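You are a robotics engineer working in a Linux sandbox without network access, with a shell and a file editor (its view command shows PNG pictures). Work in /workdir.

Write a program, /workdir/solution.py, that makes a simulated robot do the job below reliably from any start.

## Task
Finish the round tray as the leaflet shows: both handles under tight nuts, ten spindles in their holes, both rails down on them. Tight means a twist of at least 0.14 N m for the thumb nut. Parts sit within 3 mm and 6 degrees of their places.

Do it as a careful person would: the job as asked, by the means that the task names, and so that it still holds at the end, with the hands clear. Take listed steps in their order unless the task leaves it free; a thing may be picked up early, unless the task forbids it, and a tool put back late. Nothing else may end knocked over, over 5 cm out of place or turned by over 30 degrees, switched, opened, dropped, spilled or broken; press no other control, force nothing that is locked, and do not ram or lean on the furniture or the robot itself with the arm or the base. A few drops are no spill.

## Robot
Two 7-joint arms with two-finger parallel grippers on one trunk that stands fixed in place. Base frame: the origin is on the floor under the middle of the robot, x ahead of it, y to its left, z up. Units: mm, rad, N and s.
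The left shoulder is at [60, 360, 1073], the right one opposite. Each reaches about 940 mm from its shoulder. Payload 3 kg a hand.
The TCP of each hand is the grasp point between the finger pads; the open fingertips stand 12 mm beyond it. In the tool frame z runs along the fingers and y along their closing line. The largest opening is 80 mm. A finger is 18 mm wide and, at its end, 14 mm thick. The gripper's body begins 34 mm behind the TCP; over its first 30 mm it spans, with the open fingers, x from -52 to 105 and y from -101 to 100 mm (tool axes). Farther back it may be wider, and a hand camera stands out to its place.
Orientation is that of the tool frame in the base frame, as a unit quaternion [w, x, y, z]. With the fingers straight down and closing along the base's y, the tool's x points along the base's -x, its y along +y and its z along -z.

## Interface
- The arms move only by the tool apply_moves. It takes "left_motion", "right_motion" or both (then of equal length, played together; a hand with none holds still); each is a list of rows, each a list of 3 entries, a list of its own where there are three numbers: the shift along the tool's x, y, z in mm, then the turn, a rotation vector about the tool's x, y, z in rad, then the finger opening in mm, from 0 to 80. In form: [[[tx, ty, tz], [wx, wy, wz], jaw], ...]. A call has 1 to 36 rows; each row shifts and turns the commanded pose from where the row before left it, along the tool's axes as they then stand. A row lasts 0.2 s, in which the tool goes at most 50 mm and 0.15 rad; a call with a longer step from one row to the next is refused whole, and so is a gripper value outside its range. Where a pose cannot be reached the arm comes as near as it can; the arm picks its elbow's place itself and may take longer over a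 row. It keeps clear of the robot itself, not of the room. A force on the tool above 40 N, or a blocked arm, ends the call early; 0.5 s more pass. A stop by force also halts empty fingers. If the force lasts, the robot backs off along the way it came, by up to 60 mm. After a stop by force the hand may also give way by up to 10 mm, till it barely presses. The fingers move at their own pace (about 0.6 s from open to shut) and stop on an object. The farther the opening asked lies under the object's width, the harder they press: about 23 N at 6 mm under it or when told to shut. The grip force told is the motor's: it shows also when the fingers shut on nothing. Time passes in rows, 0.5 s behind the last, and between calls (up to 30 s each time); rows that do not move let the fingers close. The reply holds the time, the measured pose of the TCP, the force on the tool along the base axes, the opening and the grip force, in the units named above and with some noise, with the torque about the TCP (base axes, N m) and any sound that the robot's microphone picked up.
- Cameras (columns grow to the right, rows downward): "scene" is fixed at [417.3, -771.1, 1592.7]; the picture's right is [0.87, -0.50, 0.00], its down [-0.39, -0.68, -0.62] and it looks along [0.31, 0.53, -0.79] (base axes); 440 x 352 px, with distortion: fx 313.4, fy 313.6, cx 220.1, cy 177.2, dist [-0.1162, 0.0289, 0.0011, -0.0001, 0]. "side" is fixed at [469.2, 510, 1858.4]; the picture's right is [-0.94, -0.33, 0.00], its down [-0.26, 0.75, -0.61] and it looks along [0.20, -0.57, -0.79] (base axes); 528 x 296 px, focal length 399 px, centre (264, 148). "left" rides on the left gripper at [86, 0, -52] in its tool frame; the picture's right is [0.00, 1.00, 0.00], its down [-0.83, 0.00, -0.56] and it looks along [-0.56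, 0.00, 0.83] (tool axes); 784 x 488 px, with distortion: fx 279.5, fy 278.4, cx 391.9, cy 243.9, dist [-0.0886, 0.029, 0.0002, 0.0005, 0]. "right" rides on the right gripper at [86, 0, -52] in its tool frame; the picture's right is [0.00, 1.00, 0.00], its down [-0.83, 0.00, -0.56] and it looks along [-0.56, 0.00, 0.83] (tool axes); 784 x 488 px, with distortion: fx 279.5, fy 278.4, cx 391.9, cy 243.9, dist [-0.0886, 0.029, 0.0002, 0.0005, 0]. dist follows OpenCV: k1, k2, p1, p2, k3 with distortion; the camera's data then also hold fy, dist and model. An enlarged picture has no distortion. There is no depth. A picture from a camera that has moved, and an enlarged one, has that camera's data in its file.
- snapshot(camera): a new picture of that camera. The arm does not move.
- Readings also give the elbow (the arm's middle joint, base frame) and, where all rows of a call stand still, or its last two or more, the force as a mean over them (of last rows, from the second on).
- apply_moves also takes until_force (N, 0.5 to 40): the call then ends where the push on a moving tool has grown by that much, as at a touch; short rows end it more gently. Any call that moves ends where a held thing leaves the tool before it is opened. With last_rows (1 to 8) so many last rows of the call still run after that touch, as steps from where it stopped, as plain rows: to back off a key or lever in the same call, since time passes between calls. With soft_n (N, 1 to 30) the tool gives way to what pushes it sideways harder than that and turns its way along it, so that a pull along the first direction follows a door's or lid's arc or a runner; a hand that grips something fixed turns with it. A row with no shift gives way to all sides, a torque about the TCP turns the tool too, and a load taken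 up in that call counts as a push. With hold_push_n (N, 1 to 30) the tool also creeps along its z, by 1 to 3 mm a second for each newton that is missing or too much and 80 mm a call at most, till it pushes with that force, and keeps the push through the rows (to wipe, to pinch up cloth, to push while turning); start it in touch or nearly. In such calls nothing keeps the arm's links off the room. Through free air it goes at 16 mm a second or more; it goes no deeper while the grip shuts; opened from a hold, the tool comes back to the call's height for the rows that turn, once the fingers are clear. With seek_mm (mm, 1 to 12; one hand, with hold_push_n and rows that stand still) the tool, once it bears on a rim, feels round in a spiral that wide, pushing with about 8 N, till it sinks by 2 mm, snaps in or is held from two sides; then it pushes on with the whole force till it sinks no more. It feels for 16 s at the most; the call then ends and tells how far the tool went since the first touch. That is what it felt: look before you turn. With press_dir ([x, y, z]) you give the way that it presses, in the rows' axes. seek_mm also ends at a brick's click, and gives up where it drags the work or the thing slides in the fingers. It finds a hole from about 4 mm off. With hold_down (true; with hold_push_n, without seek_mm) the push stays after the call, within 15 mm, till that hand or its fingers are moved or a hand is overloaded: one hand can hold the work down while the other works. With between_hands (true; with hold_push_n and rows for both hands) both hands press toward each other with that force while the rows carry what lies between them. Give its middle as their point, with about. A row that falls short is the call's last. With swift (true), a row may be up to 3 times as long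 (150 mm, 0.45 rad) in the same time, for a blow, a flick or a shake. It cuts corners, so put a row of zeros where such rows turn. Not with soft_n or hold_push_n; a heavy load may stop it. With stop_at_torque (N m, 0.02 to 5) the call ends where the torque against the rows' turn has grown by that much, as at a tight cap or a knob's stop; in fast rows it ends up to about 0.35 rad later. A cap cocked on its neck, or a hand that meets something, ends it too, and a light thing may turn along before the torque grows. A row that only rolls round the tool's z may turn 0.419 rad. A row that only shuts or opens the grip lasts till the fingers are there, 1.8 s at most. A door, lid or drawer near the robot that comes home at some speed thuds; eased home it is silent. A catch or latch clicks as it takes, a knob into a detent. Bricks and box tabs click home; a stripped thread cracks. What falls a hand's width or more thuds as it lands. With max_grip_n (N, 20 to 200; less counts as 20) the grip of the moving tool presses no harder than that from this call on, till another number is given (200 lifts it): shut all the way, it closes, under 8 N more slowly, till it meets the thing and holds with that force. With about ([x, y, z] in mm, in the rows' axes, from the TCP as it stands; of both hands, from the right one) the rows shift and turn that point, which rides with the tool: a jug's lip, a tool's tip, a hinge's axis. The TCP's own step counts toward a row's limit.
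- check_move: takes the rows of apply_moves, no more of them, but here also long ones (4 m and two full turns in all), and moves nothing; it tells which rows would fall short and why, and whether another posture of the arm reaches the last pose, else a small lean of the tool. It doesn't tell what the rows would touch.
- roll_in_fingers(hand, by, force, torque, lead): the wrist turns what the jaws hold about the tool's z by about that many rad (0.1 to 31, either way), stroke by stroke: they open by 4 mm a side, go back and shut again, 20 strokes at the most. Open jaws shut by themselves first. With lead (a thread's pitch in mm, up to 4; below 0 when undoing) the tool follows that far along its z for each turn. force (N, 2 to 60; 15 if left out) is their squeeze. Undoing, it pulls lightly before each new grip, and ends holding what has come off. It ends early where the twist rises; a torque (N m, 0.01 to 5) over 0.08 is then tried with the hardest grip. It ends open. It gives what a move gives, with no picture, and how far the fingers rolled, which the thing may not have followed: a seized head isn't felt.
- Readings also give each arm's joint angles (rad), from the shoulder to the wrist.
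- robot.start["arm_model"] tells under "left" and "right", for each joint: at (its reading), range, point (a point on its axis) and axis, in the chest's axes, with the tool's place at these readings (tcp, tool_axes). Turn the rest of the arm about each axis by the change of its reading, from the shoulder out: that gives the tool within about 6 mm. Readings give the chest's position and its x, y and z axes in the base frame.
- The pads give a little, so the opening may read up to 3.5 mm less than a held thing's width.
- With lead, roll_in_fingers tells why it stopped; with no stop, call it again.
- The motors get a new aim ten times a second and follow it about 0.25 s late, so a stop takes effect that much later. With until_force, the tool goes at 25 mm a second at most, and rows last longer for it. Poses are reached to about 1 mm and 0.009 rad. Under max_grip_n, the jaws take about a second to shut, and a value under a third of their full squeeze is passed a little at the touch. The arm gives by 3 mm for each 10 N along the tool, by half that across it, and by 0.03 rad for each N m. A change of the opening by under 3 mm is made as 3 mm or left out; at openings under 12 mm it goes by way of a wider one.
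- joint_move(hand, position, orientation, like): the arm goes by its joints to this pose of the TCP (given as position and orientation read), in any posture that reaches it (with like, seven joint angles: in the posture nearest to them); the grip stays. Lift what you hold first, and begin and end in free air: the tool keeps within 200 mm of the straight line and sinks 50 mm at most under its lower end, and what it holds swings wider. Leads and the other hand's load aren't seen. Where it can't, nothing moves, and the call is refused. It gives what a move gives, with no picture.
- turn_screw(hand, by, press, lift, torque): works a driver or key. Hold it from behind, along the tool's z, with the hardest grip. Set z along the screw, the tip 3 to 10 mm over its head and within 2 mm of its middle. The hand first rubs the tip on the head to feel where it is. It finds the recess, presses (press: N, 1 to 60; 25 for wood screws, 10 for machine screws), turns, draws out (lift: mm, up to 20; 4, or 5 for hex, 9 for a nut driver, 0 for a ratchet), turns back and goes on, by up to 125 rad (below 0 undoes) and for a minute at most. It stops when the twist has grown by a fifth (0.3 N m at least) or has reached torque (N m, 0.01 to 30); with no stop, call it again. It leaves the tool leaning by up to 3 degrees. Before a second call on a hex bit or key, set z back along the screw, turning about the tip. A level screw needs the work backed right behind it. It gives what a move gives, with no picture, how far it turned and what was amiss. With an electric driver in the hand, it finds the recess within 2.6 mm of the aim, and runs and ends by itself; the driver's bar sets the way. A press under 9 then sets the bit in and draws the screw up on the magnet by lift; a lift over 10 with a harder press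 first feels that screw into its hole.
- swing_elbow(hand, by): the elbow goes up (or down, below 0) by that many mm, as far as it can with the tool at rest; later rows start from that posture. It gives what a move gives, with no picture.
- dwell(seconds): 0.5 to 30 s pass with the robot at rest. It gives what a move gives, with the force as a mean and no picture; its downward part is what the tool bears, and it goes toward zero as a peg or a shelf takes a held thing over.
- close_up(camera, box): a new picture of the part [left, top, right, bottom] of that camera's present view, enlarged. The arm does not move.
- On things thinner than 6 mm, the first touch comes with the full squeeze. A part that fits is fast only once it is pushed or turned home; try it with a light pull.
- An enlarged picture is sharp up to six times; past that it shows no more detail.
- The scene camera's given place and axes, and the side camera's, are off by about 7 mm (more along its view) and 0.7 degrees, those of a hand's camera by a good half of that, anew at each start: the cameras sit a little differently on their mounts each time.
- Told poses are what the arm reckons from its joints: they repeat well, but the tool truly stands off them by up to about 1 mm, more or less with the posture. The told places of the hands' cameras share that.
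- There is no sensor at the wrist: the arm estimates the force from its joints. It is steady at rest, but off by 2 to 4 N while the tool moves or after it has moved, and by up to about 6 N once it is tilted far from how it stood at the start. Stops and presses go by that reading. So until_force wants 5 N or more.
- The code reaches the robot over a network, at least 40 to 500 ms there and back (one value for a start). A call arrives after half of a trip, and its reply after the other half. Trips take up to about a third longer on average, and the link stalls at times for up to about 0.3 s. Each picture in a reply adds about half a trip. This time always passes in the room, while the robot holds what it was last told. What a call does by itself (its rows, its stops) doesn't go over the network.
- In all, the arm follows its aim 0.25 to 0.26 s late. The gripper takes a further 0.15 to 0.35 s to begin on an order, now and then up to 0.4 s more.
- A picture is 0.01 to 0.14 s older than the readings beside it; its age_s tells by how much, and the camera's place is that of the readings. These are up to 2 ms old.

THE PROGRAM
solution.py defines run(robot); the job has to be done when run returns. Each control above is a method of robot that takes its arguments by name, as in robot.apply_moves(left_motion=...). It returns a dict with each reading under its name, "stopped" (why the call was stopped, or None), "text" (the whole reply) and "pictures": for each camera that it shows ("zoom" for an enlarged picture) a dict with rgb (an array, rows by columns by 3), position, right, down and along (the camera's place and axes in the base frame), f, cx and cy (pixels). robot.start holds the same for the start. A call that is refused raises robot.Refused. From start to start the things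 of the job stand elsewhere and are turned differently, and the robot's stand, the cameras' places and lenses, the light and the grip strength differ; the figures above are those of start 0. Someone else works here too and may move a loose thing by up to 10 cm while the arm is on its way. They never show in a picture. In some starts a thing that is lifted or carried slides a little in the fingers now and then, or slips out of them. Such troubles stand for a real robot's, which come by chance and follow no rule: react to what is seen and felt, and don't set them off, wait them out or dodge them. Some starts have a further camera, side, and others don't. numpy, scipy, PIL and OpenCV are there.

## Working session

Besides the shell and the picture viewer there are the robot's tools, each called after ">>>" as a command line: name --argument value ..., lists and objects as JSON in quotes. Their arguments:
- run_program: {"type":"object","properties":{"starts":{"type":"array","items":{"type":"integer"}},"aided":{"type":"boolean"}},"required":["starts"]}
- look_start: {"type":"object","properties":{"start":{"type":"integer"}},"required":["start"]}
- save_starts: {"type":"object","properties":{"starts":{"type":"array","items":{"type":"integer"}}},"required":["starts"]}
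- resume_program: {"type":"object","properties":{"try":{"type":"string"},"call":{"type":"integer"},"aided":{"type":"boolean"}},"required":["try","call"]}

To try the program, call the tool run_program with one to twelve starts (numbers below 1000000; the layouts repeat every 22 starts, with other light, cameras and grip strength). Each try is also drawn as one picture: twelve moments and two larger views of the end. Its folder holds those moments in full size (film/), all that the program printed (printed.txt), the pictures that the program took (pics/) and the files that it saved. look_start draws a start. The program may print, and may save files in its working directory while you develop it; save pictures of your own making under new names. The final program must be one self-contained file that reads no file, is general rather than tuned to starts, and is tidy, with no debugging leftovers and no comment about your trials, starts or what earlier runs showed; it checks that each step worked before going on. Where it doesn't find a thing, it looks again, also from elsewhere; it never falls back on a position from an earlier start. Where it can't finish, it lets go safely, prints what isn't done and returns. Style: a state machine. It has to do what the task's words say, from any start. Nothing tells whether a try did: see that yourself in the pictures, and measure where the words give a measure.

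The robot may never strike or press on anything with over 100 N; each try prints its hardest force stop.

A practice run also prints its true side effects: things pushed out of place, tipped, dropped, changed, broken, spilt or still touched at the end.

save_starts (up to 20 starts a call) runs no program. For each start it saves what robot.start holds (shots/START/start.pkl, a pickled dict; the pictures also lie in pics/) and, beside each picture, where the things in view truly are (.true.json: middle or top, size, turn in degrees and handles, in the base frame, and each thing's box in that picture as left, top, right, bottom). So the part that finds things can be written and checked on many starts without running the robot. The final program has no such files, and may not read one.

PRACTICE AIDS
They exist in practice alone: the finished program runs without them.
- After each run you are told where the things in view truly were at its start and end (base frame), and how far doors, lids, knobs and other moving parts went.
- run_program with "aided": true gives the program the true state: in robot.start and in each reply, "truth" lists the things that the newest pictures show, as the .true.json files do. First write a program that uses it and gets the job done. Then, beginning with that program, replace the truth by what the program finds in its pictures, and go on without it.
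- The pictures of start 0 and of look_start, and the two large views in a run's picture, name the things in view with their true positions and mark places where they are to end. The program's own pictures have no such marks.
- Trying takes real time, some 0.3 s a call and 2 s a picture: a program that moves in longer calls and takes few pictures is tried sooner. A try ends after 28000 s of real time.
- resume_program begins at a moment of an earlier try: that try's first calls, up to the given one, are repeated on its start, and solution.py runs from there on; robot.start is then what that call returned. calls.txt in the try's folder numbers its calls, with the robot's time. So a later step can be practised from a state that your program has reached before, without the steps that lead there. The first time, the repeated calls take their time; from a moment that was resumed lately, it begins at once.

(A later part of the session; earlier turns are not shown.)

```bash
cd /workdir && cat dev/src/3_parts.py dev/src/4_arm.py
```

```text
# ---------------------------------------------------------------- the kit

DARK, PALE = (-0.33, -0.34, -0.33), (0.33, 0.34, 0.33)
TEAL, BRASS, PIN = (-1.0, 0.4, 0.0), (0.35, 0.0, -1.0), (0.6, 0.0, -1.0)

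# The tray's own frame lies in the middle of its top, with x toward the far row of holes.
TRAY_RADIUS, TRAY_HEIGHT, HOLE_RING = 160.0, 39.5, 143.0
ROW = np.radians([-40, -20, 0, 20, 40])
HOLES = [(side * HOLE_RING * np.cos(angle), side * HOLE_RING * np.sin(angle)) for side in (1, -1) for angle in ROW]
TRAY_RIMS = [(ring(4.25, 0, 24, hole), DARK) for hole in HOLES] + [(ring(TRAY_RADIUS, 0, 200), PALE)]


def turned(profile, tone):
    return [(np.vstack([ring(*lower), ring(*upper)]), tone) for lower, upper in zip(profile, profile[1:])]


def spindle_shape(lower_pin):
    """About its middle, along z."""
    half = [(8, 0), (7.8, 3.7), (6.45, 10.3), (7.95, 12), (7.95, 17)]
    pin = [(4, 17), (4, 27), (3, 28)]
    solids = turned(half, TEAL) + turned([(r, -z) for r, z in half], TEAL) + turned(pin, None)
    return Shape(solids + (turned([(r, -z) for r, z in pin], PIN) if lower_pin else []))


def handle_shape():
    """From the middle between its feet, along x."""
    solids = [(np.vstack([ring(10.9, z, 32, (side * x, 0)) for z in (0, 2.5) for x in (36, 59)]), DARK)
              for side in (1, -1)]
    path = [(34, 2.5, 0)] + [(15 + 19 * np.cos(a), 14.3 + 19 * np.sin(a), a) for a in np.linspace(0, np.pi / 2, 5)]
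    path += [(-x, z, np.pi - a) for x, z, a in path[::-1]]
    hoops = [carry(pose(turn([0, -a, 0]), (x, 0, z)), ring(5, 0, 16)) for x, z, a in path]
    solids += [(np.vstack(pair), DARK) for pair in zip(hoops, hoops[1:])]
    return Shape(solids, [(ring(3.75, 2.5, 24, (side * 58, 0)), PALE) for side in (1, -1)])


def rail_shape():
    """From under its middle hole, with x out of the bend."""
    def at(angle, radius=HOLE_RING):
        return radius * np.cos(angle) - HOLE_RING, radius * np.sin(angle)

    angles = np.radians(np.linspace(-42, 42, 17))
    cuts = [np.array([(*at(a, HOLE_RING + w), z) for w in (-9.9, 9.9) for z in (0.7, 13.3)]) for a in angles]
    solids = [(np.vstack(pair), DARK) for pair in zip(cuts, cuts[1:])]
    solids += [(np.vstack([ring(9.9, z, 32, at(a)) for z in (0.7, 13.3)]), DARK) for a in angles[[0, -1]]]
    return Shape(solids, [(ring(4.7, 13.5, 24, at(a)), DARK) for a in ROW])


def nut_shape():
    """From its underside, along z."""
    return Shape(turned([(7, 0), (7, 4.5), (10, 7.5), (10, 17), (6.5, 20), (1, 21)], BRASS))


def ramp(value, low, high):
    return np.clip((value - low) / (high - low), 0, 1)


def ratio(rgb, upper, lower):
    return np.log((rgb[..., upper] + 8) / (rgb[..., lower] + 8))


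def white(rgb):
    return rgb[..., 2] / 255


def dark(rgb):
    green = cv2.GaussianBlur(rgb[..., 1], (0, 0), 1) + 1
    return ramp(green / cv2.morphologyEx(green, cv2.MORPH_CLOSE, np.ones((61, 61))), 0.8, 0.45)


def teal(rgb):
    return ramp(ratio(rgb, 1, 0), 0.0, 0.25) * ramp(ratio(rgb, 2, 1), -0.4, -0.25)


def brass(rgb):
    yellow = ramp(np.minimum(ratio(rgb, 0, 2), ratio(rgb, 1, 2)), 0.6, 0.95)
    return cv2.morphologyEx(yellow, cv2.MORPH_CLOSE, np.ones((9, 9)))


def every(degrees, span=360):
    return np.radians(np.arange(0, span, degrees))


@dataclass(eq=False)
class Kind:
    name: str
    shape: Shape            # as it shows where it rests
    held: Shape             # as it shows in the air
    tint: object            # tells for each pixel how like the part's colour it is
    sure: float             # the share of its outline that must be borne out
    rests: list             # how it can rest: a pose, the turns that differ, and the levels over the table
    apart: float            # the least distance between two of them
    alike: list             # the turns that leave it the same
    grips: list             # where the tool may be, in its own axes, and how much that is disliked
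    width: float            # the opening that is read when it is held
    jaw: float              # the opening with which it is approached and let go
    entry: float            # how far over its seat it first meets it

    def stencils(self, rest, turns, level):
        """For each turn: its pose, the middles of its solids, and points close round its footprint."""
        clouds = [cloud for cloud, tone in self.shape.solids if tone is not None]
        within = np.array([cloud.mean(0) for cloud in clouds])
        footprint = np.full((300, 300), 255, np.uint8)
        for cloud in clouds:
            corners = (carry(rest, cloud)[:, :2] + 150).round().astype(np.int32)
            cv2.fillConvexPoly(footprint, cv2.convexHull(corners), 0)
        grown = (cv2.distanceTransform(footprint, cv2.DIST_L2, 5) < 6).astype(np.uint8)
        border = cv2.findContours(grown, cv2.RETR_EXTERNAL, cv2.CHAIN_APPROX_NONE)[0][0][:, 0] - 150.0
        border = border[::max(len(border) // 20, 8)]
        middles = carry(rest, within)
        nearest = norm(border[:, None] - middles[None, :, :2], axis=2).argmin(1)
        around = carry(inv(rest), np.column_stack([border, middles[nearest, 2]]))
        return [(flat(0, 0, level, yaw) @ rest, within, around) for yaw in turns]


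BOARD, HOLDER = 9.0, 21.0
LEVELS = (0.0, BOARD, HOLDER, TRAY_HEIGHT)
ROUND = [flat(0, 0, 0, yaw) for yaw in every(15)]

HANDLE = Kind(
    'handle', handle_shape(), handle_shape(), dark, sure=0.72, apart=25, width=9.4, jaw=30, entry=15,
    rests=[(flat(0, 0, 0), every(5, 180), LEVELS)],
    alike=[flat(0, 0, 0), flat(0, 0, 0, np.pi)], grips=[(tool_at((0, 0, 34), 0), 0)])
NUT = Kind(
    'nut', nut_shape(), nut_shape(), brass, sure=0.62, apart=18, width=19.3, jaw=31, entry=5,
    rests=[(flat(0, 0, 0), [0], LEVELS)],
    alike=ROUND, grips=[(tool_at((0, 0, 17), 0), 0)])
SPINDLE = Kind(
    'spindle', spindle_shape(False), spindle_shape(True), teal, sure=0.75, apart=15, width=15.1, jaw=28, entry=11,
    rests=[(flat(0, 0, 17), [0], [HOLDER])],
    alike=ROUND, grips=[(tool_at((0, 0, 12), 0), 0)])
RAIL = Kind(
    'rail', rail_shape(), rail_shape(), dark, sure=0.76, apart=22, width=20.2, jaw=32, entry=11,
    rests=[(flat(0, 0, 0), every(4), LEVELS)],
    alike=[flat(0, 0, 0)],
    grips=[(tool_at((HOLE_RING * (np.cos(a) - 1), HOLE_RING * np.sin(a), 15.5), a + np.pi / 2), 2 * abs(a))
           for a in np.radians([0, -10, 10, -20, 20])])
KINDS = (HANDLE, NUT, SPINDLE, RAIL)

NUT_SET_ON, NUT_DOWN, PITCH = 10.0, 3.9, 1.0


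@dataclass(eq=False)
class Part:
    kind: Kind
    pose: np.ndarray

    @property
    def at(self):
        return self.pose[:3, 3]


@dataclass(eq=False)
class Seat:
    name: str
    kind: Kind
    place: np.ndarray       # in the tray's frame
    filled: bool = False
    done: bool = False
    tries: int = 0


def leaflet():
    """The seats in the order in which the leaflet fills them."""
    sides = (('left', 122), ('right', -122))
    seats = [Seat(f'{side} handle', HANDLE, flat(0, y, 0)) for side, y in sides]
    seats += [Seat(f'{row} {side} nut', NUT, flat(x, y, NUT_SET_ON))
              for side, y in sides for row, x in (('near', -58), ('far', 58))]
    for row, holes, yaw in (('far', HOLES[:5], 0), ('near', HOLES[5:], np.pi)):
        seats += [Seat(f'{row} spindle {k + 1}', SPINDLE, flat(*hole, 17)) for k, hole in enumerate(holes)]
        seats.append(Seat(f'{row} rail', RAIL, flat(*holes[2], 34, yaw)))
    return seats


# ---------------------------------------------------------------- the arm

class Arm:
    """One arm. It keeps track of the commanded pose and turns goals into rows."""

    def __init__(self, robot, side):
        self.robot, self.side, self.jaw = robot, side, 80.0
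        self.read(robot.start)

    def read(self, reply, aim=None):
        w, x, y, z = reply[self.side + '_orientation']
        self.tool = pose(Rotation.from_quat([x, y, z, w]).as_matrix(), reply[self.side + '_position'])
        self.width = reply[self.side + '_width']
        self.stopped = reply['stopped']
        self.astray = aim is not None and (bool(self.stopped) or norm(offset(aim, self.tool)[:3]) > 4)
        self.aim = self.tool if aim is None or self.astray else aim @ nudge(0.4 * offset(aim, self.tool))

    def play(self, steps, jaws, **guard):
        """Plays steps (shift and turn) with their openings, one a row. Tells whether the arm got to the end."""
        for first in range(0, len(steps), 36):
            rows, aim = [], self.aim
            for step, jaw in zip(steps[first:first + 36], jaws[first:]):
                rows.append([step[:3].tolist(), step[3:].tolist(), float(jaw)])
                aim = aim @ nudge(step)
            self.jaw = rows[-1][2]
            self.read(self.robot.apply_moves(**{self.side + '_motion': rows}, **guard), aim)
            if self.astray:
                return False
        return True

    def move(self, *goals, step=30.0, jaw=None, rest=0, **guard):
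        """Goes to the goals one after the other, along straight lines, and then rests for so many rows."""
        steps, aim = [], self.aim
        for goal in goals:
            start, end = (np.hstack([frame[:3, 3], *yaw_and_lean(frame)]) for frame in (aim, goal))
            way = end - start
            count = int(np.ceil(max(norm(way[:3]) / step, (abs(way[3]) + norm(way[4:])) / 0.13, 1)))
            for at in np.linspace(start, end, count + 1)[1:]:
                exact = offset(aim, tool_at(at[:3], at[3], at[4:]))
                steps.append(np.concatenate([exact[:3].round(1), exact[3:].round(3)]))
                aim = aim @ nudge(steps[-1])
        steps += [np.zeros(6)] * rest
        return self.play(steps, [self.jaw if jaw is None else jaw] * len(steps), **guard)

    def settle(self, goal):
        """Goes a short way and corrects till the tool stands over the goal."""
        for _ in range(4):
            if not self.move(goal, step=4, rest=2, until_force=9):
                return False
            if norm((self.tool - goal)[:2, 3]) < 0.45:
                break
        return True

    def set_jaw(self, jaw):
        return self.move(jaw=jaw, rest=2)


# ---------------------------------------------------------------- choosing how to hold

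FINGERTIPS = 13.0


def hand_boxes(jaw):
    """The hand in the tool's axes, as the low and the high corners of boxes."""
    half = jaw / 2
    finger = [((-9.5, half, -11), (9.5, half + 14.5, FINGERTIPS)), ((-12, half + 5, -34), (12, half + 26, -11))]
    other = [((x0, -y1, z0), (x1, -y0, z1)) for (x0, y0, z0), (x1, y1, z1) in finger]
    body, back = ((-20, -101, -112), (20, 101, -34)), ((-52, -18, -100), (-20, 18, -45))
    camera, wrist = ((20, -15, -100), (105, 15, -49)), ((-48, -90, -260), (48, 90, -105))
    return np.array([*finger, *other, body, back, camera, wrist], float)


def lowest(tool, jaw):
    """The height of the hand's lowest point."""
    return tool[2, 3] + (hand_boxes(jaw) * tool[2, :3]).min(1).sum(1).min()


def stretch(tool):
    """How far the arm is stretched, from the shoulder to the wrist."""
    way = tool[:3, 3] - 207 * tool[:3, 2] - SHOULDER
    along = way @ tool[:3, 2]
    return np.hypot(along, norm(way - along * tool[:3, 2]) - 88)


def strain(tool):
    """How awkward a pose is for the arm: endless where it is out of reach."""
    length = stretch(tool)
    if length > 706 or tool[2, 2] > -0.3:
        return np.inf
    yaw, lean = yaw_and_lean(tool)
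    roll = yaw - bearing(tool[:3, 3])
    if not -1.9 < roll < 3.55:
        return np.inf
    return 4 * norm(lean) + 0.05 * abs(roll - 1.5) + 0.06 * max(length - 694, 0)


def crowding(tool, jaw, obstacles, target):
    """How close the hand comes to the obstacles on its way down, and how much they hide the target."""
    boxes = hand_boxes(jaw)
    points = carry(inv(tool), np.vstack([obstacles[obstacles[:, 2] > tool[2, 3] - 70 + rise] - rise * UP
                                         for rise in (0, 15, 30, 50)]))[:, None]
    gap = norm(np.maximum(np.maximum(boxes[:, 0] - points, points - boxes[:, 1]), 0), axis=2).min(initial=50)
    if gap < 2.5:
        return np.inf
    sight = carry(raised(tool, 20), CAMERA[:3, 3]) - target
    along = (obstacles - target) @ sight / norm(sight)
    beside = norm(np.cross(obstacles - target, sight / norm(sight)), axis=1)[along > 12].min(initial=50)
    return 0.12 * max(10 - gap, 0) + 0.1 * max(12 - beside, 0)


def best_turn(kind, where, grip, floor, obstacles):
    """Of the turns that leave the part the same, the one that suits a grip best, after its cost."""
    near = obstacles[norm(obstacles - where[:3, 3], axis=1) < 220]
    tools = [(where @ alike @ grip, alike) for alike in kind.alike]
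    options = [(strain(tool), tool, alike) for tool, alike in tools if lowest(tool, kind.jaw) > floor + 1.5]
    best = np.inf, None
    for cost, tool, alike in sorted(options, key=lambda option: option[0]):
        if cost < best[0]:
            cost += crowding(tool, kind.jaw, near, carry(tool, (0, 0, 10)))
            best = (cost, alike) if cost < best[0] else best
    return best


def plan_grasp(part, seat, obstacles):
    """The best grip for taking a part and, where a seat's pose is given, for setting it down there.

    Returns the part's pose and the seat's turn as that grip counts them, and the grip; None if there is none."""
    kind, best = part.kind, (np.inf, None)
    floor = np.vstack(kind.shape.clouds(part.pose))[:, 2].min()
    pitches = sorted(np.arange(-11, 12) * 0.06, key=abs)
    for pitch, (plain, dislike), flip in product(pitches, kind.grips, (0, np.pi)):
        if 4 * abs(pitch) + dislike > best[0] or (flip and len(kind.alike) > 1):
            continue
        grip = plain @ flat(0, 0, 0, flip) @ nudge([0, 0, 0, 0, pitch, 0])
        taking, alike = best_turn(kind, part.pose, grip, floor, obstacles)
        if taking + dislike < best[0]:
            setting, twist = (0, None) if seat is None else best_turn(kind, seat, grip, -np.inf, obstacles)
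            if taking + setting + dislike < best[0]:
                best = taking + setting + dislike, (part.pose @ alike, twist, grip)
    return best[1]
```

```bash
cd /workdir && cat dev/src/5_job.py
```

```text
# ---------------------------------------------------------------- the job

class State(Enum):
    PARK_LEFT = auto()
    FIND_TRAY = auto()
    CALIBRATE = auto()
    CHOOSE = auto()
    SEARCH = auto()
    SLIDE_TRAY = auto()
    SLIDE_HOLDER = auto()
    PICK = auto()
    PLACE = auto()
    CHECK = auto()
    TIGHTEN = auto()
    INSPECT = auto()
    LEAVE = auto()


LOOKOUTS = [(620, -300), (560, 0), (560, -600), (420, -300)]
STATIONS = [(-70, 280), (-20, -300), (0, 0), (0, 150), (0, -150), (-60, -500), (-140, 400)]
MOST_TRIES = 6
STROKE = 0.78


class Job:
    """Each state is a method that does one step, checks it, and returns the next state."""

    def __init__(self, robot):
        self.robot, self.arm = robot, Arm(robot, 'right')
        self.mount = np.zeros(6)
        self.tray = self.home = None
        self.seats, self.loose = leaflet(), []
        self.seat = self.part = self.grip = self.twist = self.hold = None
        self.leads, self.searches = [], 0
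        self.tray_slid, self.holder_slid = np.zeros(3), np.zeros(3)
        self.shift = self.anchor = None
        self.slides = self.inspections = 0

    def run(self):
        state = State.PARK_LEFT
        while state is not None:
            state = getattr(self, state.name.lower())()

    # ---- what is known

    @property
    def table(self):
        return self.tray[2, 3] - TRAY_HEIGHT

    def seated(self, but=None):
        return [Part(seat.kind, self.tray @ seat.place) for seat in self.seats if seat.filled and seat is not but]

    def loose_of(self, kind):
        return [part for part in self.loose if part.kind is kind]

    def missing(self, kind):
        return sum(seat.kind is kind and not seat.filled for seat in self.seats) - len(self.loose_of(kind))

    def tray_shape(self):
        solids = [(carry(seat.place, cloud), tone if seat.kind is SPINDLE else None)
                  for seat in self.seats if seat.filled for cloud, tone in seat.kind.shape.solids]
        return Shape(solids, TRAY_RIMS)

    def others(self, where):
        """The solids of the parts round the one at this pose."""
        return [cloud for part in self.loose + self.seated() if 8 < norm(part.at - where[:3, 3]) < 260
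                for cloud in part.kind.shape.clouds(part.pose)]

    def hiders(self, where):
        """What may hide a part at this pose."""
        board = carry(self.tray, np.vstack([ring(TRAY_RADIUS, z, 64) for z in (0, -12)]))
        return self.others(where) + ([board] if norm((where - self.tray)[:2, 3]) > TRAY_RADIUS else [])

    def obstacles(self, but):
        """Points on the tray's top and on all parts but one."""
        top = np.vstack([ring(radius, 0, int(radius * 0.8)) for radius in np.arange(8, TRAY_RADIUS + 1, 8)])
        parts = [part for part in self.loose + self.seated() if norm(part.at - but.at) > 8]
        points = np.vstack([carry(self.tray, top), *(cloud for p in parts for cloud in p.kind.shape.clouds(p.pose))])
        return points[np.unique((points / 2.5).round(), axis=0, return_index=True)[1]]

    # ---- looking

    def look(self):
        return View(self.robot.snapshot(camera='right')['pictures']['right'], self.mount, self.arm.width)

    def look_closer(self, view, point, half):
        """An enlarged picture of so many mm round a point, from where the view was taken."""
        size = np.array(view.rgb.shape[1::-1])
        reach = np.clip(half * view.focal[0] / view.depth(point), 42, size[1] / 2 - 1) * size / size[1]
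        middle = np.clip(view.project(point), reach, size - reach)
        box = [int(edge) for edge in (*(middle - reach), *(middle + reach))]
        return View(self.robot.close_up(camera='right', box=box)['pictures']['zoom'], self.mount, self.arm.width)

    def look_round(self, point):
        """Four views from over a point, or from as near to it as the arm reaches."""
        way = point[:2] - SHOULDER[:2]
        spot = [*(SHOULDER[:2] + way * np.clip(norm(way), 480, 770) / norm(way)), self.tray[2, 3] + 190]
        yaws = bearing(spot) + np.pi / 2 * np.arange(-1, 3)
        views = []
        for yaw in yaws if yaw_and_lean(self.arm.aim)[0] < yaws.mean() else yaws[::-1]:
            self.travel(tool_at(spot, yaw), jaw=80 if self.hold is None else None)
            views.append(self.look())
        return views

    def in_hand(self, view):
        return [] if self.hold is None else self.part.kind.held.clouds(view.tool @ self.hold)

    def seek_tray(self, views, middle, levels):
        """The tray's pose, roughly, from its white disc and the dark spots at its holes."""
        stencils = [(flat(0, 0, z), ring(155, 0, 48), ring(167, 0, 48)) for z in levels]
        for disc, _ in Cuts(views, white, middle, 420, 4).matches(stencils, 0.12, 100):
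            turns = [disc @ flat(0, 0, 0, yaw) for yaw in every(1, 180) - np.pi / 2]
            holes = np.array([carry(frame, np.column_stack([HOLES, np.zeros(len(HOLES))])) for frame in turns])
            spots = [cv2.GaussianBlur(dark(view.rgb).astype(np.float32), (0, 0), 4) for view in views]
            darkness = sum(sample(image, view.project(holes)).sum(1) for image, view in zip(spots, views))
            return turns[darkness.argmax()]
        return None

    def follow_tray(self, views, reach=3.0):
        """Fits the tray where it was last seen. Tells whether it is still there."""
        loose = [cloud for part in self.loose for cloud in part.kind.shape.clouds(part.pose)]
        found, share = fit(views, self.tray_shape(), self.tray, (reach, reach, 0.2, 0, 0, reach / 150), reach,
                           self.in_hand(views[0]) + loose)
        if share > 0.6:
            self.tray = found
        return share > 0.6

    def refind_tray(self):
        for aside in ((0, 0, 0), (-90, 0, 0), (0, 120, 0), (0, -120, 0)):
            views, last = self.look_round(self.tray[:3, 3] + aside), self.tray
            rough = self.seek_tray(views, last[:3, 3], [last[2, 3]])
            if rough is not None:
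                self.tray = rough
                if self.follow_tray(views, 7.0) and self.follow_tray(views):
                    return True
                self.tray = last
        return False

    def refit(self, views, kind, guess, spread=(3, 3, 0.7, 0, 0, 0.05), doubt=1.0):
        """The best fit of a part near a guess, after its share."""
        hiders, best = self.hiders(guess), (0.0, guess)
        for reach in (4.0, 2.0, 7.0):
            found, share = fit(views, kind.shape, guess, spread, reach, hiders)
            best = (share, found) if share > best[0] else best
            if not kind.sure - doubt < best[0] < kind.sure + 0.12:
                break
        return best

    def follow_part(self, views, part):
        share, found = self.refit(views, part.kind, part.pose)
        if share > part.kind.sure - 0.1:
            part.pose = found
        return share > part.kind.sure - 0.1

    def follow_hold(self, views):
        """Fits the held part, which may have slid or pivoted between the fingers."""
        tool, kind = views[0].tool, self.part.kind
        guess, hiders = tool @ self.hold, self.others(tool @ self.hold)
        about = flat(*tool[:3, 3], yaw_and_lean(tool)[0])
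        roll = 0.03 if kind is HANDLE else 0.008
        best, share = fit(views, kind.held, guess, (1, 0.6, 0.3, roll, 0.015, 0.008), 2.0, hiders, about)
        for drop in (0, 3, 6, 10) if share < kind.sure + 0.12 else ():
            found, other = fit(views, kind.held, raised(guess, -drop), (3, 1, 3, 4 * roll, 0.12, 0.02), 3.5, hiders, about)
            if other > share + 0.06:
                best, share = found, other
        if share > kind.sure - 0.15:
            self.hold = inv(tool) @ best
        return share > kind.sure - 0.15

    # ---- moving

    def cruising(self, tool):
        """The pose, raised till the hand and what it holds pass over everything on the table."""
        bottom = min(lowest(tool, self.arm.jaw), tool[2, 3] - 45)
        return raised(tool, max(self.tray[2, 3] + 62 - bottom, 0))

    def travel(self, goal, jaw=None):
        """Goes up, then over the goal, and stays at cruising height."""
        over = self.cruising(self.arm.aim)
        if over[2, 3] > self.arm.aim[2, 3] + 3 and not self.arm.move(over, step=18):
            return False
        return self.arm.move(self.cruising(goal), jaw=jaw, rest=3)

    def lower(self, goal, step=5.0, rest=2):
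        return self.arm.move(goal, step=step, rest=rest, until_force=10)

    def holding(self):
        return abs(self.arm.width - self.part.kind.width) < 3.0

    def take_hold(self):
        """Looks twice on the way down to the chosen part, and shuts the fingers on it. Tells whether they hold it."""
        part, arm = self.part, self.arm
        if not self.travel(part.pose @ self.grip, jaw=part.kind.jaw):
            return False
        views = [self.look()]
        if not self.follow_part(views, part) or not self.lower(raised(part.pose @ self.grip, 30)):
            return False
        views.append(self.look())
        if not self.follow_part(views[1:], part):
            return False
        goal = part.pose @ self.grip
        if not (self.lower(raised(goal, 20), rest=0) and self.lower(goal, step=4)):
            return False
        arm.set_jaw(0)
        if not self.holding():
            arm.set_jaw(part.kind.jaw)
            return False
        self.hold = nudge(offset(arm.tool, goal) * (1, 0, 1, 0, 1, 0)) @ inv(self.grip)
        return True

    def let_go(self):
        self.arm.move(self.arm.tool, rest=1)
        self.arm.set_jaw(max(self.part.kind.jaw, self.arm.width + 8))
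        self.hold = None

    def lose(self, where):
        """Gives up the chosen part and has it looked for again."""
        if self.hold is not None:
            self.let_go()
        self.loose = [part for part in self.loose if part is not self.part]
        self.leads.append(where)
        return State.SEARCH

    def slide(self):
        """Takes hold of the chosen part and draws what it stands in along the table. Returns the way gone."""
        if not self.take_hold():
            return None
        start = self.arm.tool[:3, 3]
        self.arm.move(flat(*self.shift) @ self.arm.aim, step=3, rest=2, until_force=22)
        way = (self.arm.tool[:3, 3] - start) * (1, 1, 0)
        self.let_go()
        self.arm.move(raised(self.arm.aim, 30), step=8)
        return way

    def choose_grasp(self, part, seat=None):
        plan = plan_grasp(part, None if seat is None else self.tray @ seat.place, self.obstacles(part))
        if plan is not None:
            self.part = part
            part.pose, self.twist, self.grip = plan
        return plan is not None

    # ---- the states

    def park_left(self):
        left = Arm(self.robot, 'left')
        left.move(pose(left.tool[:3, :3], SHOULDER * (1, -1, 1) + (340, 60, -20)))
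        return State.FIND_TRAY

    def find_tray(self):
        height = SHOULDER[2] - 20
        for x, y in LOOKOUTS:
            views = []
            for aside in (-130, 130):
                self.arm.move(tool_at((x, y + aside, height), 0), rest=2)
                views.append(self.look())
            self.tray = self.seek_tray(views, (x + 130, y), height - np.arange(150, 420, 8))
            if self.tray is not None:
                return State.CALIBRATE
        return State.LEAVE

    def calibrate(self):
        """Finds how the camera sits on the hand, from upright and leaning views of the tray."""
        views = self.look_round(self.tray[:3, 3])
        for spot, lean in (((-40, -40, 140), (0, -0.35)), ((-20, 0, 140), (0.4, 0)), ((-40, 40, 140), (0, 0.35))):
            self.arm.move(tool_at(self.tray[:3, 3] + spot, np.pi, lean), rest=3)
            views.append(self.look())
        rough = self.seek_tray(views[:4], self.tray[:3, 3], self.tray[2, 3] + np.arange(-24, 25, 4))
        found, share = self.tray if rough is None else rough, 0.0
        for reach in (12, 6, 2):
            found, share = fit(views, Shape(rims=TRAY_RIMS), found, (6, 6, 6, 0, 0, 0.04), reach,
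                               play=(4, 4, 4, 0.01, 0.01, 0.01))
        if share < 0.8:
            self.searches += 1
            return State.FIND_TRAY if self.searches < MOST_TRIES else State.LEAVE
        self.mount, self.tray, self.home, self.searches = views[0].mount, found, found, 0
        self.leads = [self.home[:3, 3] + (*station, 0) for station in STATIONS[:2]]
        return State.SEARCH

    def search(self):
        """Checks the known parts round each lead, and looks there for those that are missing."""
        while self.leads:
            views = self.look_round(self.leads.pop(0))
            middle = views[0].tool[:3, 3]
            if norm((middle - self.tray[:3, 3])[:2]) < 400 and not self.follow_tray(views) and not self.refind_tray():
                return State.LEAVE
            self.loose = [part for part in self.loose if norm((part.at - middle)[:2]) > 240]
            for kind in KINDS:
                self.find(views, kind, middle)
        return State.CHOOSE

    def find(self, views, kind, middle):
        cuts = Cuts(views, kind.tint, middle, 300, 2.5)
        for rest, turns, levels in kind.rests:
            if self.missing(kind) <= 0:
                return
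            matches = [match for level in levels for match in
                       cuts.matches(kind.stencils(rest, turns, self.table + level), kind.sure - 0.18, kind.apart)]
            for guess, _ in sorted(matches, key=lambda match: -match[1])[:40]:
                known = [part.at for part in self.loose + self.seated() if part.kind is kind]
                if self.missing(kind) > 0 and all(norm((at - guess[:3, 3])[:2]) > kind.apart for at in known):
                    share, found = self.refit(views, kind, guess, doubt=0.2)
                    if share > kind.sure and all(norm((at - found[:3, 3])[:2]) > kind.apart / 2 for at in known):
                        self.loose.append(Part(kind, found))

    def choose(self):
        """Decides on the next step."""
        seat = self.seat = next((seat for seat in self.seats if not seat.done), None)
        if self.tray_needs_sliding():
            return State.SLIDE_TRAY
        if seat is None:
            return State.INSPECT
        if seat.tries >= MOST_TRIES:
            return State.LEAVE
        if seat.filled:
            return State.TIGHTEN
        if seat.kind is SPINDLE and self.holder_needs_sliding():
            return State.SLIDE_HOLDER
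        parts = sorted(self.loose_of(seat.kind), key=lambda part: -norm((part.at - SHOULDER)[:2]))
        if seat.kind is SPINDLE and self.anchor is not None and parts:
            parts.sort(key=lambda part, anchor=self.anchor_spindle(): part is anchor)
        if any(self.choose_grasp(part, seat) for part in parts):
            return State.PICK
        if self.searches >= len(STATIONS):
            return State.LEAVE
        self.leads.append(self.home[:3, 3] + (*STATIONS[self.searches], 0))
        self.searches += 1
        return State.SEARCH

    def tray_needs_sliding(self):
        """The far seats are out of reach till the tray is drawn nearer; afterwards it goes back."""
        if self.slides >= 8 or not all(seat.filled for seat in self.seats if seat.kind is HANDLE):
            return False
        if all(seat.done for seat in self.seats if seat.place[0, 3] > 0):
            self.shift = -self.tray_slid
            return norm(self.shift) > 20
        excess = max(norm((carry(self.tray, (*hole, 0)) - SHOULDER)[:2]) for hole in HOLES) - 780
        self.shift = np.array([-excess - 16, 0, 0])
        return excess > 0

    def slide_tray(self):
        """Draws the tray by the handle whose pull turns it the straighter."""
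        self.slides += 1
        handles = [part for part in self.seated() if part.kind is HANDLE]
        turning = np.sign(self.shift[0]) * (heading(self.tray) - heading(self.home) + 0.01)
        handles.sort(key=lambda part: -turning * part.at[1])
        before = self.tray[:3, 3]
        way = self.slide() if any(self.choose_grasp(handle) for handle in handles) else None
        if way is not None:
            self.tray = flat(*way) @ self.tray
        if not self.refind_tray():
            return State.LEAVE
        if way is not None:
            self.tray_slid += (self.tray[:3, 3] - before) * (1, 1, 0)
        return State.CHOOSE

    def standing_spindles(self):
        return [part for part in self.loose_of(SPINDLE) if part.pose[2, 2] > 0.9]

    def anchor_spindle(self):
        return min(self.standing_spindles(), key=lambda part: norm(part.at - self.anchor), default=None)

    def holder_needs_sliding(self):
        """The holder is drawn within reach by one of its spindles, and pushed back before that one is taken."""
        standing = self.standing_spindles()
        if self.slides >= 8 or not standing:
            return False
        if len(standing) == 1:
            self.shift = -self.holder_slid
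            return norm(self.shift) > 20
        excess = max(part.at[0] - SHOULDER[0] - np.sqrt(max(845 ** 2 - (part.at[1] - SHOULDER[1]) ** 2, 0))
                     for part in standing)
        if self.anchor is None:
            self.anchor = np.mean([part.at for part in standing], axis=0) - (35, 0, 0)
        self.shift = np.array([-min(excess + 12, self.anchor[0] - SHOULDER[0] - 560), 0, 0])
        return excess > 0 and self.shift[0] < -12

    def slide_holder(self):
        self.slides += 1
        spindle = self.anchor_spindle()
        way = self.slide() if self.choose_grasp(spindle) else None
        if way is not None:
            self.holder_slid += way
            self.anchor = spindle.at + way
        self.loose = [part for part in self.loose if part not in self.standing_spindles()]
        self.leads.append(self.anchor + (35, 0, 0))
        return State.SEARCH

    def pick(self):
        self.seat.tries += 1
        if not self.take_hold():
            return self.lose(self.part.at)
        self.loose.remove(self.part)
        if not (self.arm.move(raised(self.arm.aim, 15), step=3) and self.holding()):
            return self.lose(self.part.at)
        return State.PLACE

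    def seat_pose(self, height=0.0):
        """Where the tool is when the held part stands so high over its seat."""
        return raised(self.tray @ self.seat.place @ self.twist @ inv(self.hold), height)

    def aim_at_seat(self):
        """Measures the tray and the held part anew. Tells whether both were seen."""
        views = [self.look()]
        if self.part.kind in (NUT, SPINDLE):
            views.append(self.look_closer(views[0], carry(views[0].tool, (0, 0, 12)), 30))
        return self.follow_hold(views) and self.follow_tray(views[:1], 2.0)

    def place(self):
        arm, entry = self.arm, self.seat.kind.entry
        for attempt in range(4):
            if not (self.travel(self.seat_pose()) and self.holding()):
                break
            view = self.look()
            self.follow_hold([view])
            if not self.follow_tray([view], 4.0):
                if self.refind_tray():
                    continue
                return State.LEAVE
            if self.lower(self.seat_pose(entry + 12), rest=3) and self.aim_at_seat() and self.insert():
                self.let_go()
                return State.CHECK
            if not self.holding():
                break
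        return self.lose(arm.tool[:3, 3]) if not self.holding() else State.LEAVE

    def insert(self):
        """Lowers the part onto its seat, feeling beside it if it catches. Tells whether it is down."""
        arm, entry = self.arm, self.seat.kind.entry
        for aside in ((0, 0), (0, 0), (1.2, 0), (-1.2, 0), (0, 1.2), (0, -1.2)):
            beside = flat(*carry(flat(0, 0, 0, yaw_and_lean(arm.aim)[0]), (*aside, 0)))
            if arm.settle(beside @ self.seat_pose(entry + 2.5)):
                arm.move(beside @ self.seat_pose(0.3), step=1.2, rest=2, until_force=7)
            if not (self.holding() and self.aim_at_seat()):
                return False
            if arm.tool[2, 3] - self.seat_pose()[2, 3] < 2.5:
                return True
            arm.move(raised(arm.tool, 4), step=2)
        return False

    def sits(self, views, seat):
        """Whether the views show a part in the seat."""
        goal = self.tray @ seat.place
        share, found = self.refit(views, seat.kind, goal, (1, 1, 2, 0.04, 0.04, 0.01))
        miss = offset(goal, found)
        return share > seat.kind.sure - 0.15 and norm(miss[:3]) < 2.8 and norm(miss[3:5]) < 0.09

    def check(self):
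        seat = self.seat
        self.arm.move(raised(self.arm.aim, 20), step=5)
        self.arm.move(raised(self.arm.aim, 25), step=15, rest=3)
        seat.filled = True
        views = [self.look()]
        if not (self.follow_tray(views) and self.sits(views, seat)):
            seat.filled = self.refind_tray() and self.sits(self.look_round(self.tray[:3, 3]), seat)
        if not seat.filled:
            return self.lose(self.tray[:3, 3])
        seat.done, self.searches = seat.kind is not NUT, 0
        return State.CHOOSE

    def over_nut(self, height, roll):
        return tool_at(carry(self.tray, (*self.seat.place[:2, 3], height)), heading(self.tray) + roll)

    def measure_nut(self):
        """Looks at the nut from the side of the handle's bow, and notes how high it stands."""
        seat = self.seat
        if not self.arm.move(self.over_nut(62, STROKE), step=10, jaw=NUT.jaw, rest=3, until_force=10):
            return False
        views = [self.look()]
        if not self.follow_tray(views):
            return False
        views.append(self.look_closer(views[0], carry(self.tray @ seat.place, (0, 0, 10)), 25))
        share, found = self.refit(views, NUT, self.tray @ seat.place, (0.3, 0.3, 4, 0, 0, 0))
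        if share > NUT.sure - 0.1:
            seat.place[2, 3] = found[2, 3] - self.tray[2, 3]
        return share > NUT.sure - 0.1

    def tighten(self):
        """Runs the nut down in strokes short enough to miss the handle's bow, then tries its twist."""
        seat, arm = self.seat, self.arm
        seat.tries += 1
        if norm((arm.tool[:3, 3] - carry(self.tray, seat.place[:3, 3]))[:2]) > 10:
            self.travel(self.over_nut(62, STROKE), jaw=NUT.jaw)
        if not self.measure_nut():
            if not self.refind_tray():
                return State.LEAVE
            seat.filled = self.sits(self.look_round(self.tray[:3, 3]), seat)
            return State.CHOOSE
        height, fall = seat.place[2, 3], PITCH * 2 * STROKE / (2 * np.pi)
        roll = np.array([0, 0, 0, 0, 0, STROKE / 2])
        stroke, jaws = [0 * roll, *[roll] * 4, 0 * roll, *[-roll] * 4], [0] * 5 + [27] * 5
        free = True
        while free and height > NUT_DOWN - 3 * fall:
            free = (arm.move(self.over_nut(max(height + 17, 21), STROKE), step=5, jaw=27, until_force=10)
                    and arm.play(stroke * 3, jaws * 3))
            height -= 3 * fall
        twisted = False
        if free and arm.move(self.over_nut(21, 0.7), rest=1):
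            arm.read(self.robot.roll_in_fingers(hand='right', by=1.2, lead=PITCH, torque=0.16))
            twisted = 'torque' in (arm.stopped or '')
        arm.set_jaw(NUT.jaw)
        arm.move(raised(arm.aim, 22), step=6)
        seat.place[2, 3] = max(height, NUT_DOWN)
        seat.done = self.measure_nut() and twisted and seat.place[2, 3] < NUT_DOWN + 1.2
        return State.CHOOSE

    def inspect(self):
        """Looks at the finished tray from all sides, and takes up again whatever is not in its seat."""
        self.inspections += 1
        views = self.look_round(self.tray[:3, 3])
        if not self.follow_tray(views) and self.refind_tray():
            views = self.look_round(self.tray[:3, 3])
        for seat in [seat for seat in self.seats if not self.sits(views, seat)]:
            print(f'The {seat.name} is not seen in its seat.')
        return State.LEAVE

    def leave(self):
        """Sets down what is still held, takes the hand clear and tells what is left to do."""
        if self.hold is not None:
            self.travel(self.part.pose @ inv(self.hold))
            self.arm.move(self.part.pose @ inv(self.hold), step=3, until_force=7)
            self.let_go()
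        if self.tray is not None:
            self.travel(tool_at(SHOULDER + (440, 0, -50), 0))
        undone = [seat.name for seat in self.seats if not seat.done]
        print('Not done: ' + ', '.join(undone) + '.' if undone else 'The tray is finished.')


def run(robot):
    Job(robot).run()
```

```bash
cd /workdir && cat dev/debug.py dev/build.py dev/off.py /tmp/t5.py; nproc; free -g
```

```text
# ======== dev only
import pickle, time, traceback, sys
np.set_printoptions(precision=2, suppress=True, linewidth=250)
_log = open('debug.txt', 'w'); _n = dict(calls=0, clock=0, pics=0, truth=None, t0=time.process_time())
def say(*a): print(*a, file=_log, flush=True)
def six(T): o = offset(np.eye(4), T); return np.r_[o[:3], np.degrees(o[3:])]
class Spy:
    def __init__(s, r): s._r = r; s.start = r.start; s.Refused = r.Refused
    def __getattr__(s, name):
        f = getattr(s._r, name)
        def call(**kw):
            rep = f(**kw); _n['calls'] += 1
            if 'clock' in rep: _n['clock'] = rep['clock']
            if rep.get('truth'): _n['truth'] = rep['truth']
            if name in ('snapshot', 'close_up'): say(f"  #{_n['calls']} {name}")
            elif 'right_position' in rep:
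                w, x, y, z = rep['right_orientation']; T = pose(Rotation.from_quat([x, y, z, w]).as_matrix(), rep['right_position']); yaw, lean = yaw_and_lean(T)
                extra = [l for l in rep['text'].split('\n') if l and not l.startswith(('left_', 'right_', 'chest', 'clock', 'right joints', 'left joints', 'stopped in'))]
                say(f"  #{_n['calls']} t{rep['clock']:.0f} {name[:5]} n{len(kw.get('right_motion', []))}", T[:3, 3].round(1), 'y%.2f' % yaw, lean, 'f', np.array(rep['right_ft_force']), 'w', rep['right_width'], 'q6 %.2f' % rep['right_joint angles'][5], ('STOP ' + rep['stopped'][:150]) if rep['stopped'] else '', extra or '')
            return rep
        return call
_fit = fit
def fit(views, shape, guess, spread, reach=3.0, hiders=(), about=None, play=None):
    T, sh = _fit(views, shape, guess, spread, reach, hiders, about, play)
    name = next((k.name + ('-held' if about is not None else '') for k in KINDS if shape is k.shape or shape is k.held), 'tray')
    if sys._getframe(2).f_code.co_name != 'find':
        say(f'     fit {name} v{len(views)} r{reach} {sh:.2f}', T[:3, 3].round(1), 'd', np.r_[(T - guess)[:3, 3], np.degrees(Rotation.from_matrix(T[:3, :3] @ guess[:3, :3].T).as_rotvec())].round(1))
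    return T, sh
def _pack(job):
    def enc(v):
        if isinstance(v, Part): return ('P', v.kind.name, v.pose, job.loose.index(v) if v in job.loose else -1)
        if isinstance(v, Seat): return ('S', job.seats.index(v))
        return v
    d = {k: enc(v) for k, v in vars(job).items() if k not in ('robot', 'arm', 'seats', 'loose')}
    return d, [{k: v for k, v in vars(s).items() if k != 'kind'} for s in job.seats], [{**vars(p), 'kind': p.kind.name} for p in job.loose], job.arm.jaw
def _unpack(job, packed):
    d, seats, loose, jaw = packed; K = {k.name: k for k in KINDS}
    for s, v in zip(job.seats, seats): vars(s).update(v)
    job.loose = [Part(**{**p, 'kind': K[p['kind']]}) for p in loose]; job.arm.jaw = jaw
    for k, v in d.items():
        if isinstance(v, tuple) and v and isinstance(v[0], str): v = job.seats[v[1]] if v[0] == 'S' else job.loose[v[3]] if v[3] >= 0 else Part(K[v[1]], v[2])
        setattr(job, k, v)
RESUME = None
STOP_AFTER = None
def HOOK(job, state): return state
def run(robot):
    job = Job(Spy(robot)); state = State.PARK_LEFT; states = {}
    if RESUME:
        name, packed, _n['calls'] = pickle.loads(RESUME); _unpack(job, packed); state = State[name]
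    try:
        while state is not None:
            state = HOOK(job, state)
            if state is None: break
            states[_n['calls']] = (state.name, pickle.loads(pickle.dumps(_pack(job))), _n['calls']); pickle.dump(states, open('states.pkl', 'wb'))
            say(f"== {state.name} call {_n['calls']} t{_n['clock']:.0f} cpu{time.process_time() - _n['t0']:.0f}", job.seat.name if job.seat else '', f'try{job.seat.tries}' if job.seat else '')
            new = getattr(job, state.name.lower())()
            if state is State.SEARCH: say('   loose', ' '.join(f"{p.kind.name[0]}({p.at[0]:.0f},{p.at[1]:.0f},{p.at[2]:.0f}{'' if p.pose[2,2]>.9 else ' lying'})" for p in job.loose))
            state = new
    except Exception:
        say(traceback.format_exc()); print(traceback.format_exc()[-600:])
"""python3 dev/build.py final | dev [run_folder call] [extra.py]"""
import sys,glob,pickle
src=''.join(open(f).read() for f in sorted(glob.glob('/workdir/dev/src/*.py')))
if sys.argv[1]=='dev':
    src+=open('/workdir/dev/debug.py').read(); a=sys.argv[2:]
    if a and not a[0].endswith('.py'):
        st=pickle.load(open(f'/workdir/runs/{a[0]}/states.pkl','rb'))[int(a[1])]; src+='RESUME = %r\n'%pickle.dumps(st); a=a[2:]; print('resume in',st[0])
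    if a: src+=open(a[0]).read()
open('/workdir/solution.py','w').write(src); compile(src,'solution.py','exec')
import pickle,time,glob,sys
for f in ('1_geometry','2_vision','3_parts'): exec(open(f'/workdir/dev/src/{f}.py').read())
np.set_printoptions(precision=2,suppress=True,linewidth=220)
def load(s):
    log,tr=pickle.load(open(f'/workdir/runs/022_start{s}/views.pkl','rb'))
    return [View(l[1],np.zeros(6),l[3]) for l in log],tr
def six(T): o=offset(np.eye(4),T); return np.r_[o[:3],np.degrees(o[3:])]
def draw(view,items,up=1):
    img=cv2.resize(view.rgb[:,:,::-1].astype(np.uint8),None,fx=up,fy=up,interpolation=cv2.INTER_CUBIC)
    for shape,where in items:
        p,n,t=outline(view,shape,where)
        for u,v in (view.project(carry(where,p))+.5)*up-.5: cv2.circle(img,(int(u*16),int(v*16)),14,(0,255,0),-1,cv2.LINE_AA,4)
    return img
exec(open('/workdir/dev/off.py').read())
for f in ('4_arm','5_job'): exec(open(f'/workdir/dev/src/{f}.py').read())
cal=pickle.load(open('/tmp/cal.pkl','rb'))
for s in map(int,sys.argv[1:]):
    V,tr=load(s); m,T=cal[s]
    class Rb: start=pickle.load(open(f'shots/{s}/start.pkl','rb'))
    J=Job(Rb); t0=time.time()
    r=J.seek_tray(V[:2],(750,-300),1053-np.arange(150,420,8)); r2=J.seek_tray(V[2:6],r[:3,3],r[2,3]+np.arange(-24,25,4)); print(s,six(inv(T)@r),six(inv(T)@r2))
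    for v in V: v.remount(m)
    J.tray=J.home=T
    for vs in (V[11:15],V[15:]):
        for k in KINDS: J.find(vs,k,vs[0].tool[:3,3])
        print('  %.1fs'%(time.time()-t0),''.join(p.kind.name[0] for p in J.loose))
    if len(sys.argv)<4:
      for seat in J.seats:
        t0=time.time()
        if seat.name=='near left nut': J.tray_needs_sliding(); J.tray=flat(*J.shift+[10,0,0])@J.tray; print(J.shift)
        if seat.name=='near spindle 1': J.tray=T
        if seat.name=='far spindle 1':
            J.holder_needs_sliding(); a=J.anchor_spindle(); print('tow',J.shift,a.at,J.choose_grasp(a),yaw_and_lean(a.pose@J.grip))
            for p in J.standing_spindles(): p.pose=flat(*J.shift)@p.pose
            J.anchor=a.at; J.holder_slid=np.zeros(3)
        st=J.choose(); 
        if st is not State.PICK: print(seat.name,st); break
        a=J.part.pose@J.grip; b=J.tray@seat.place@J.twist@J.grip
        print(seat.name,'%.1fs'%(time.time()-t0),a[:3,3].round(),np.hstack(yaw_and_lean(a)),'%.0f'%stretch(a),'->',b[:3,3].round(),np.hstack(yaw_and_lean(b)),'%.0f'%stretch(b))
        J.loose.remove(J.part); seat.filled=seat.done=True
2
               total        used        free      shared  buff/cache   available
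Mem:               3           0           3           0           0           3
Swap:              0           0           0
```

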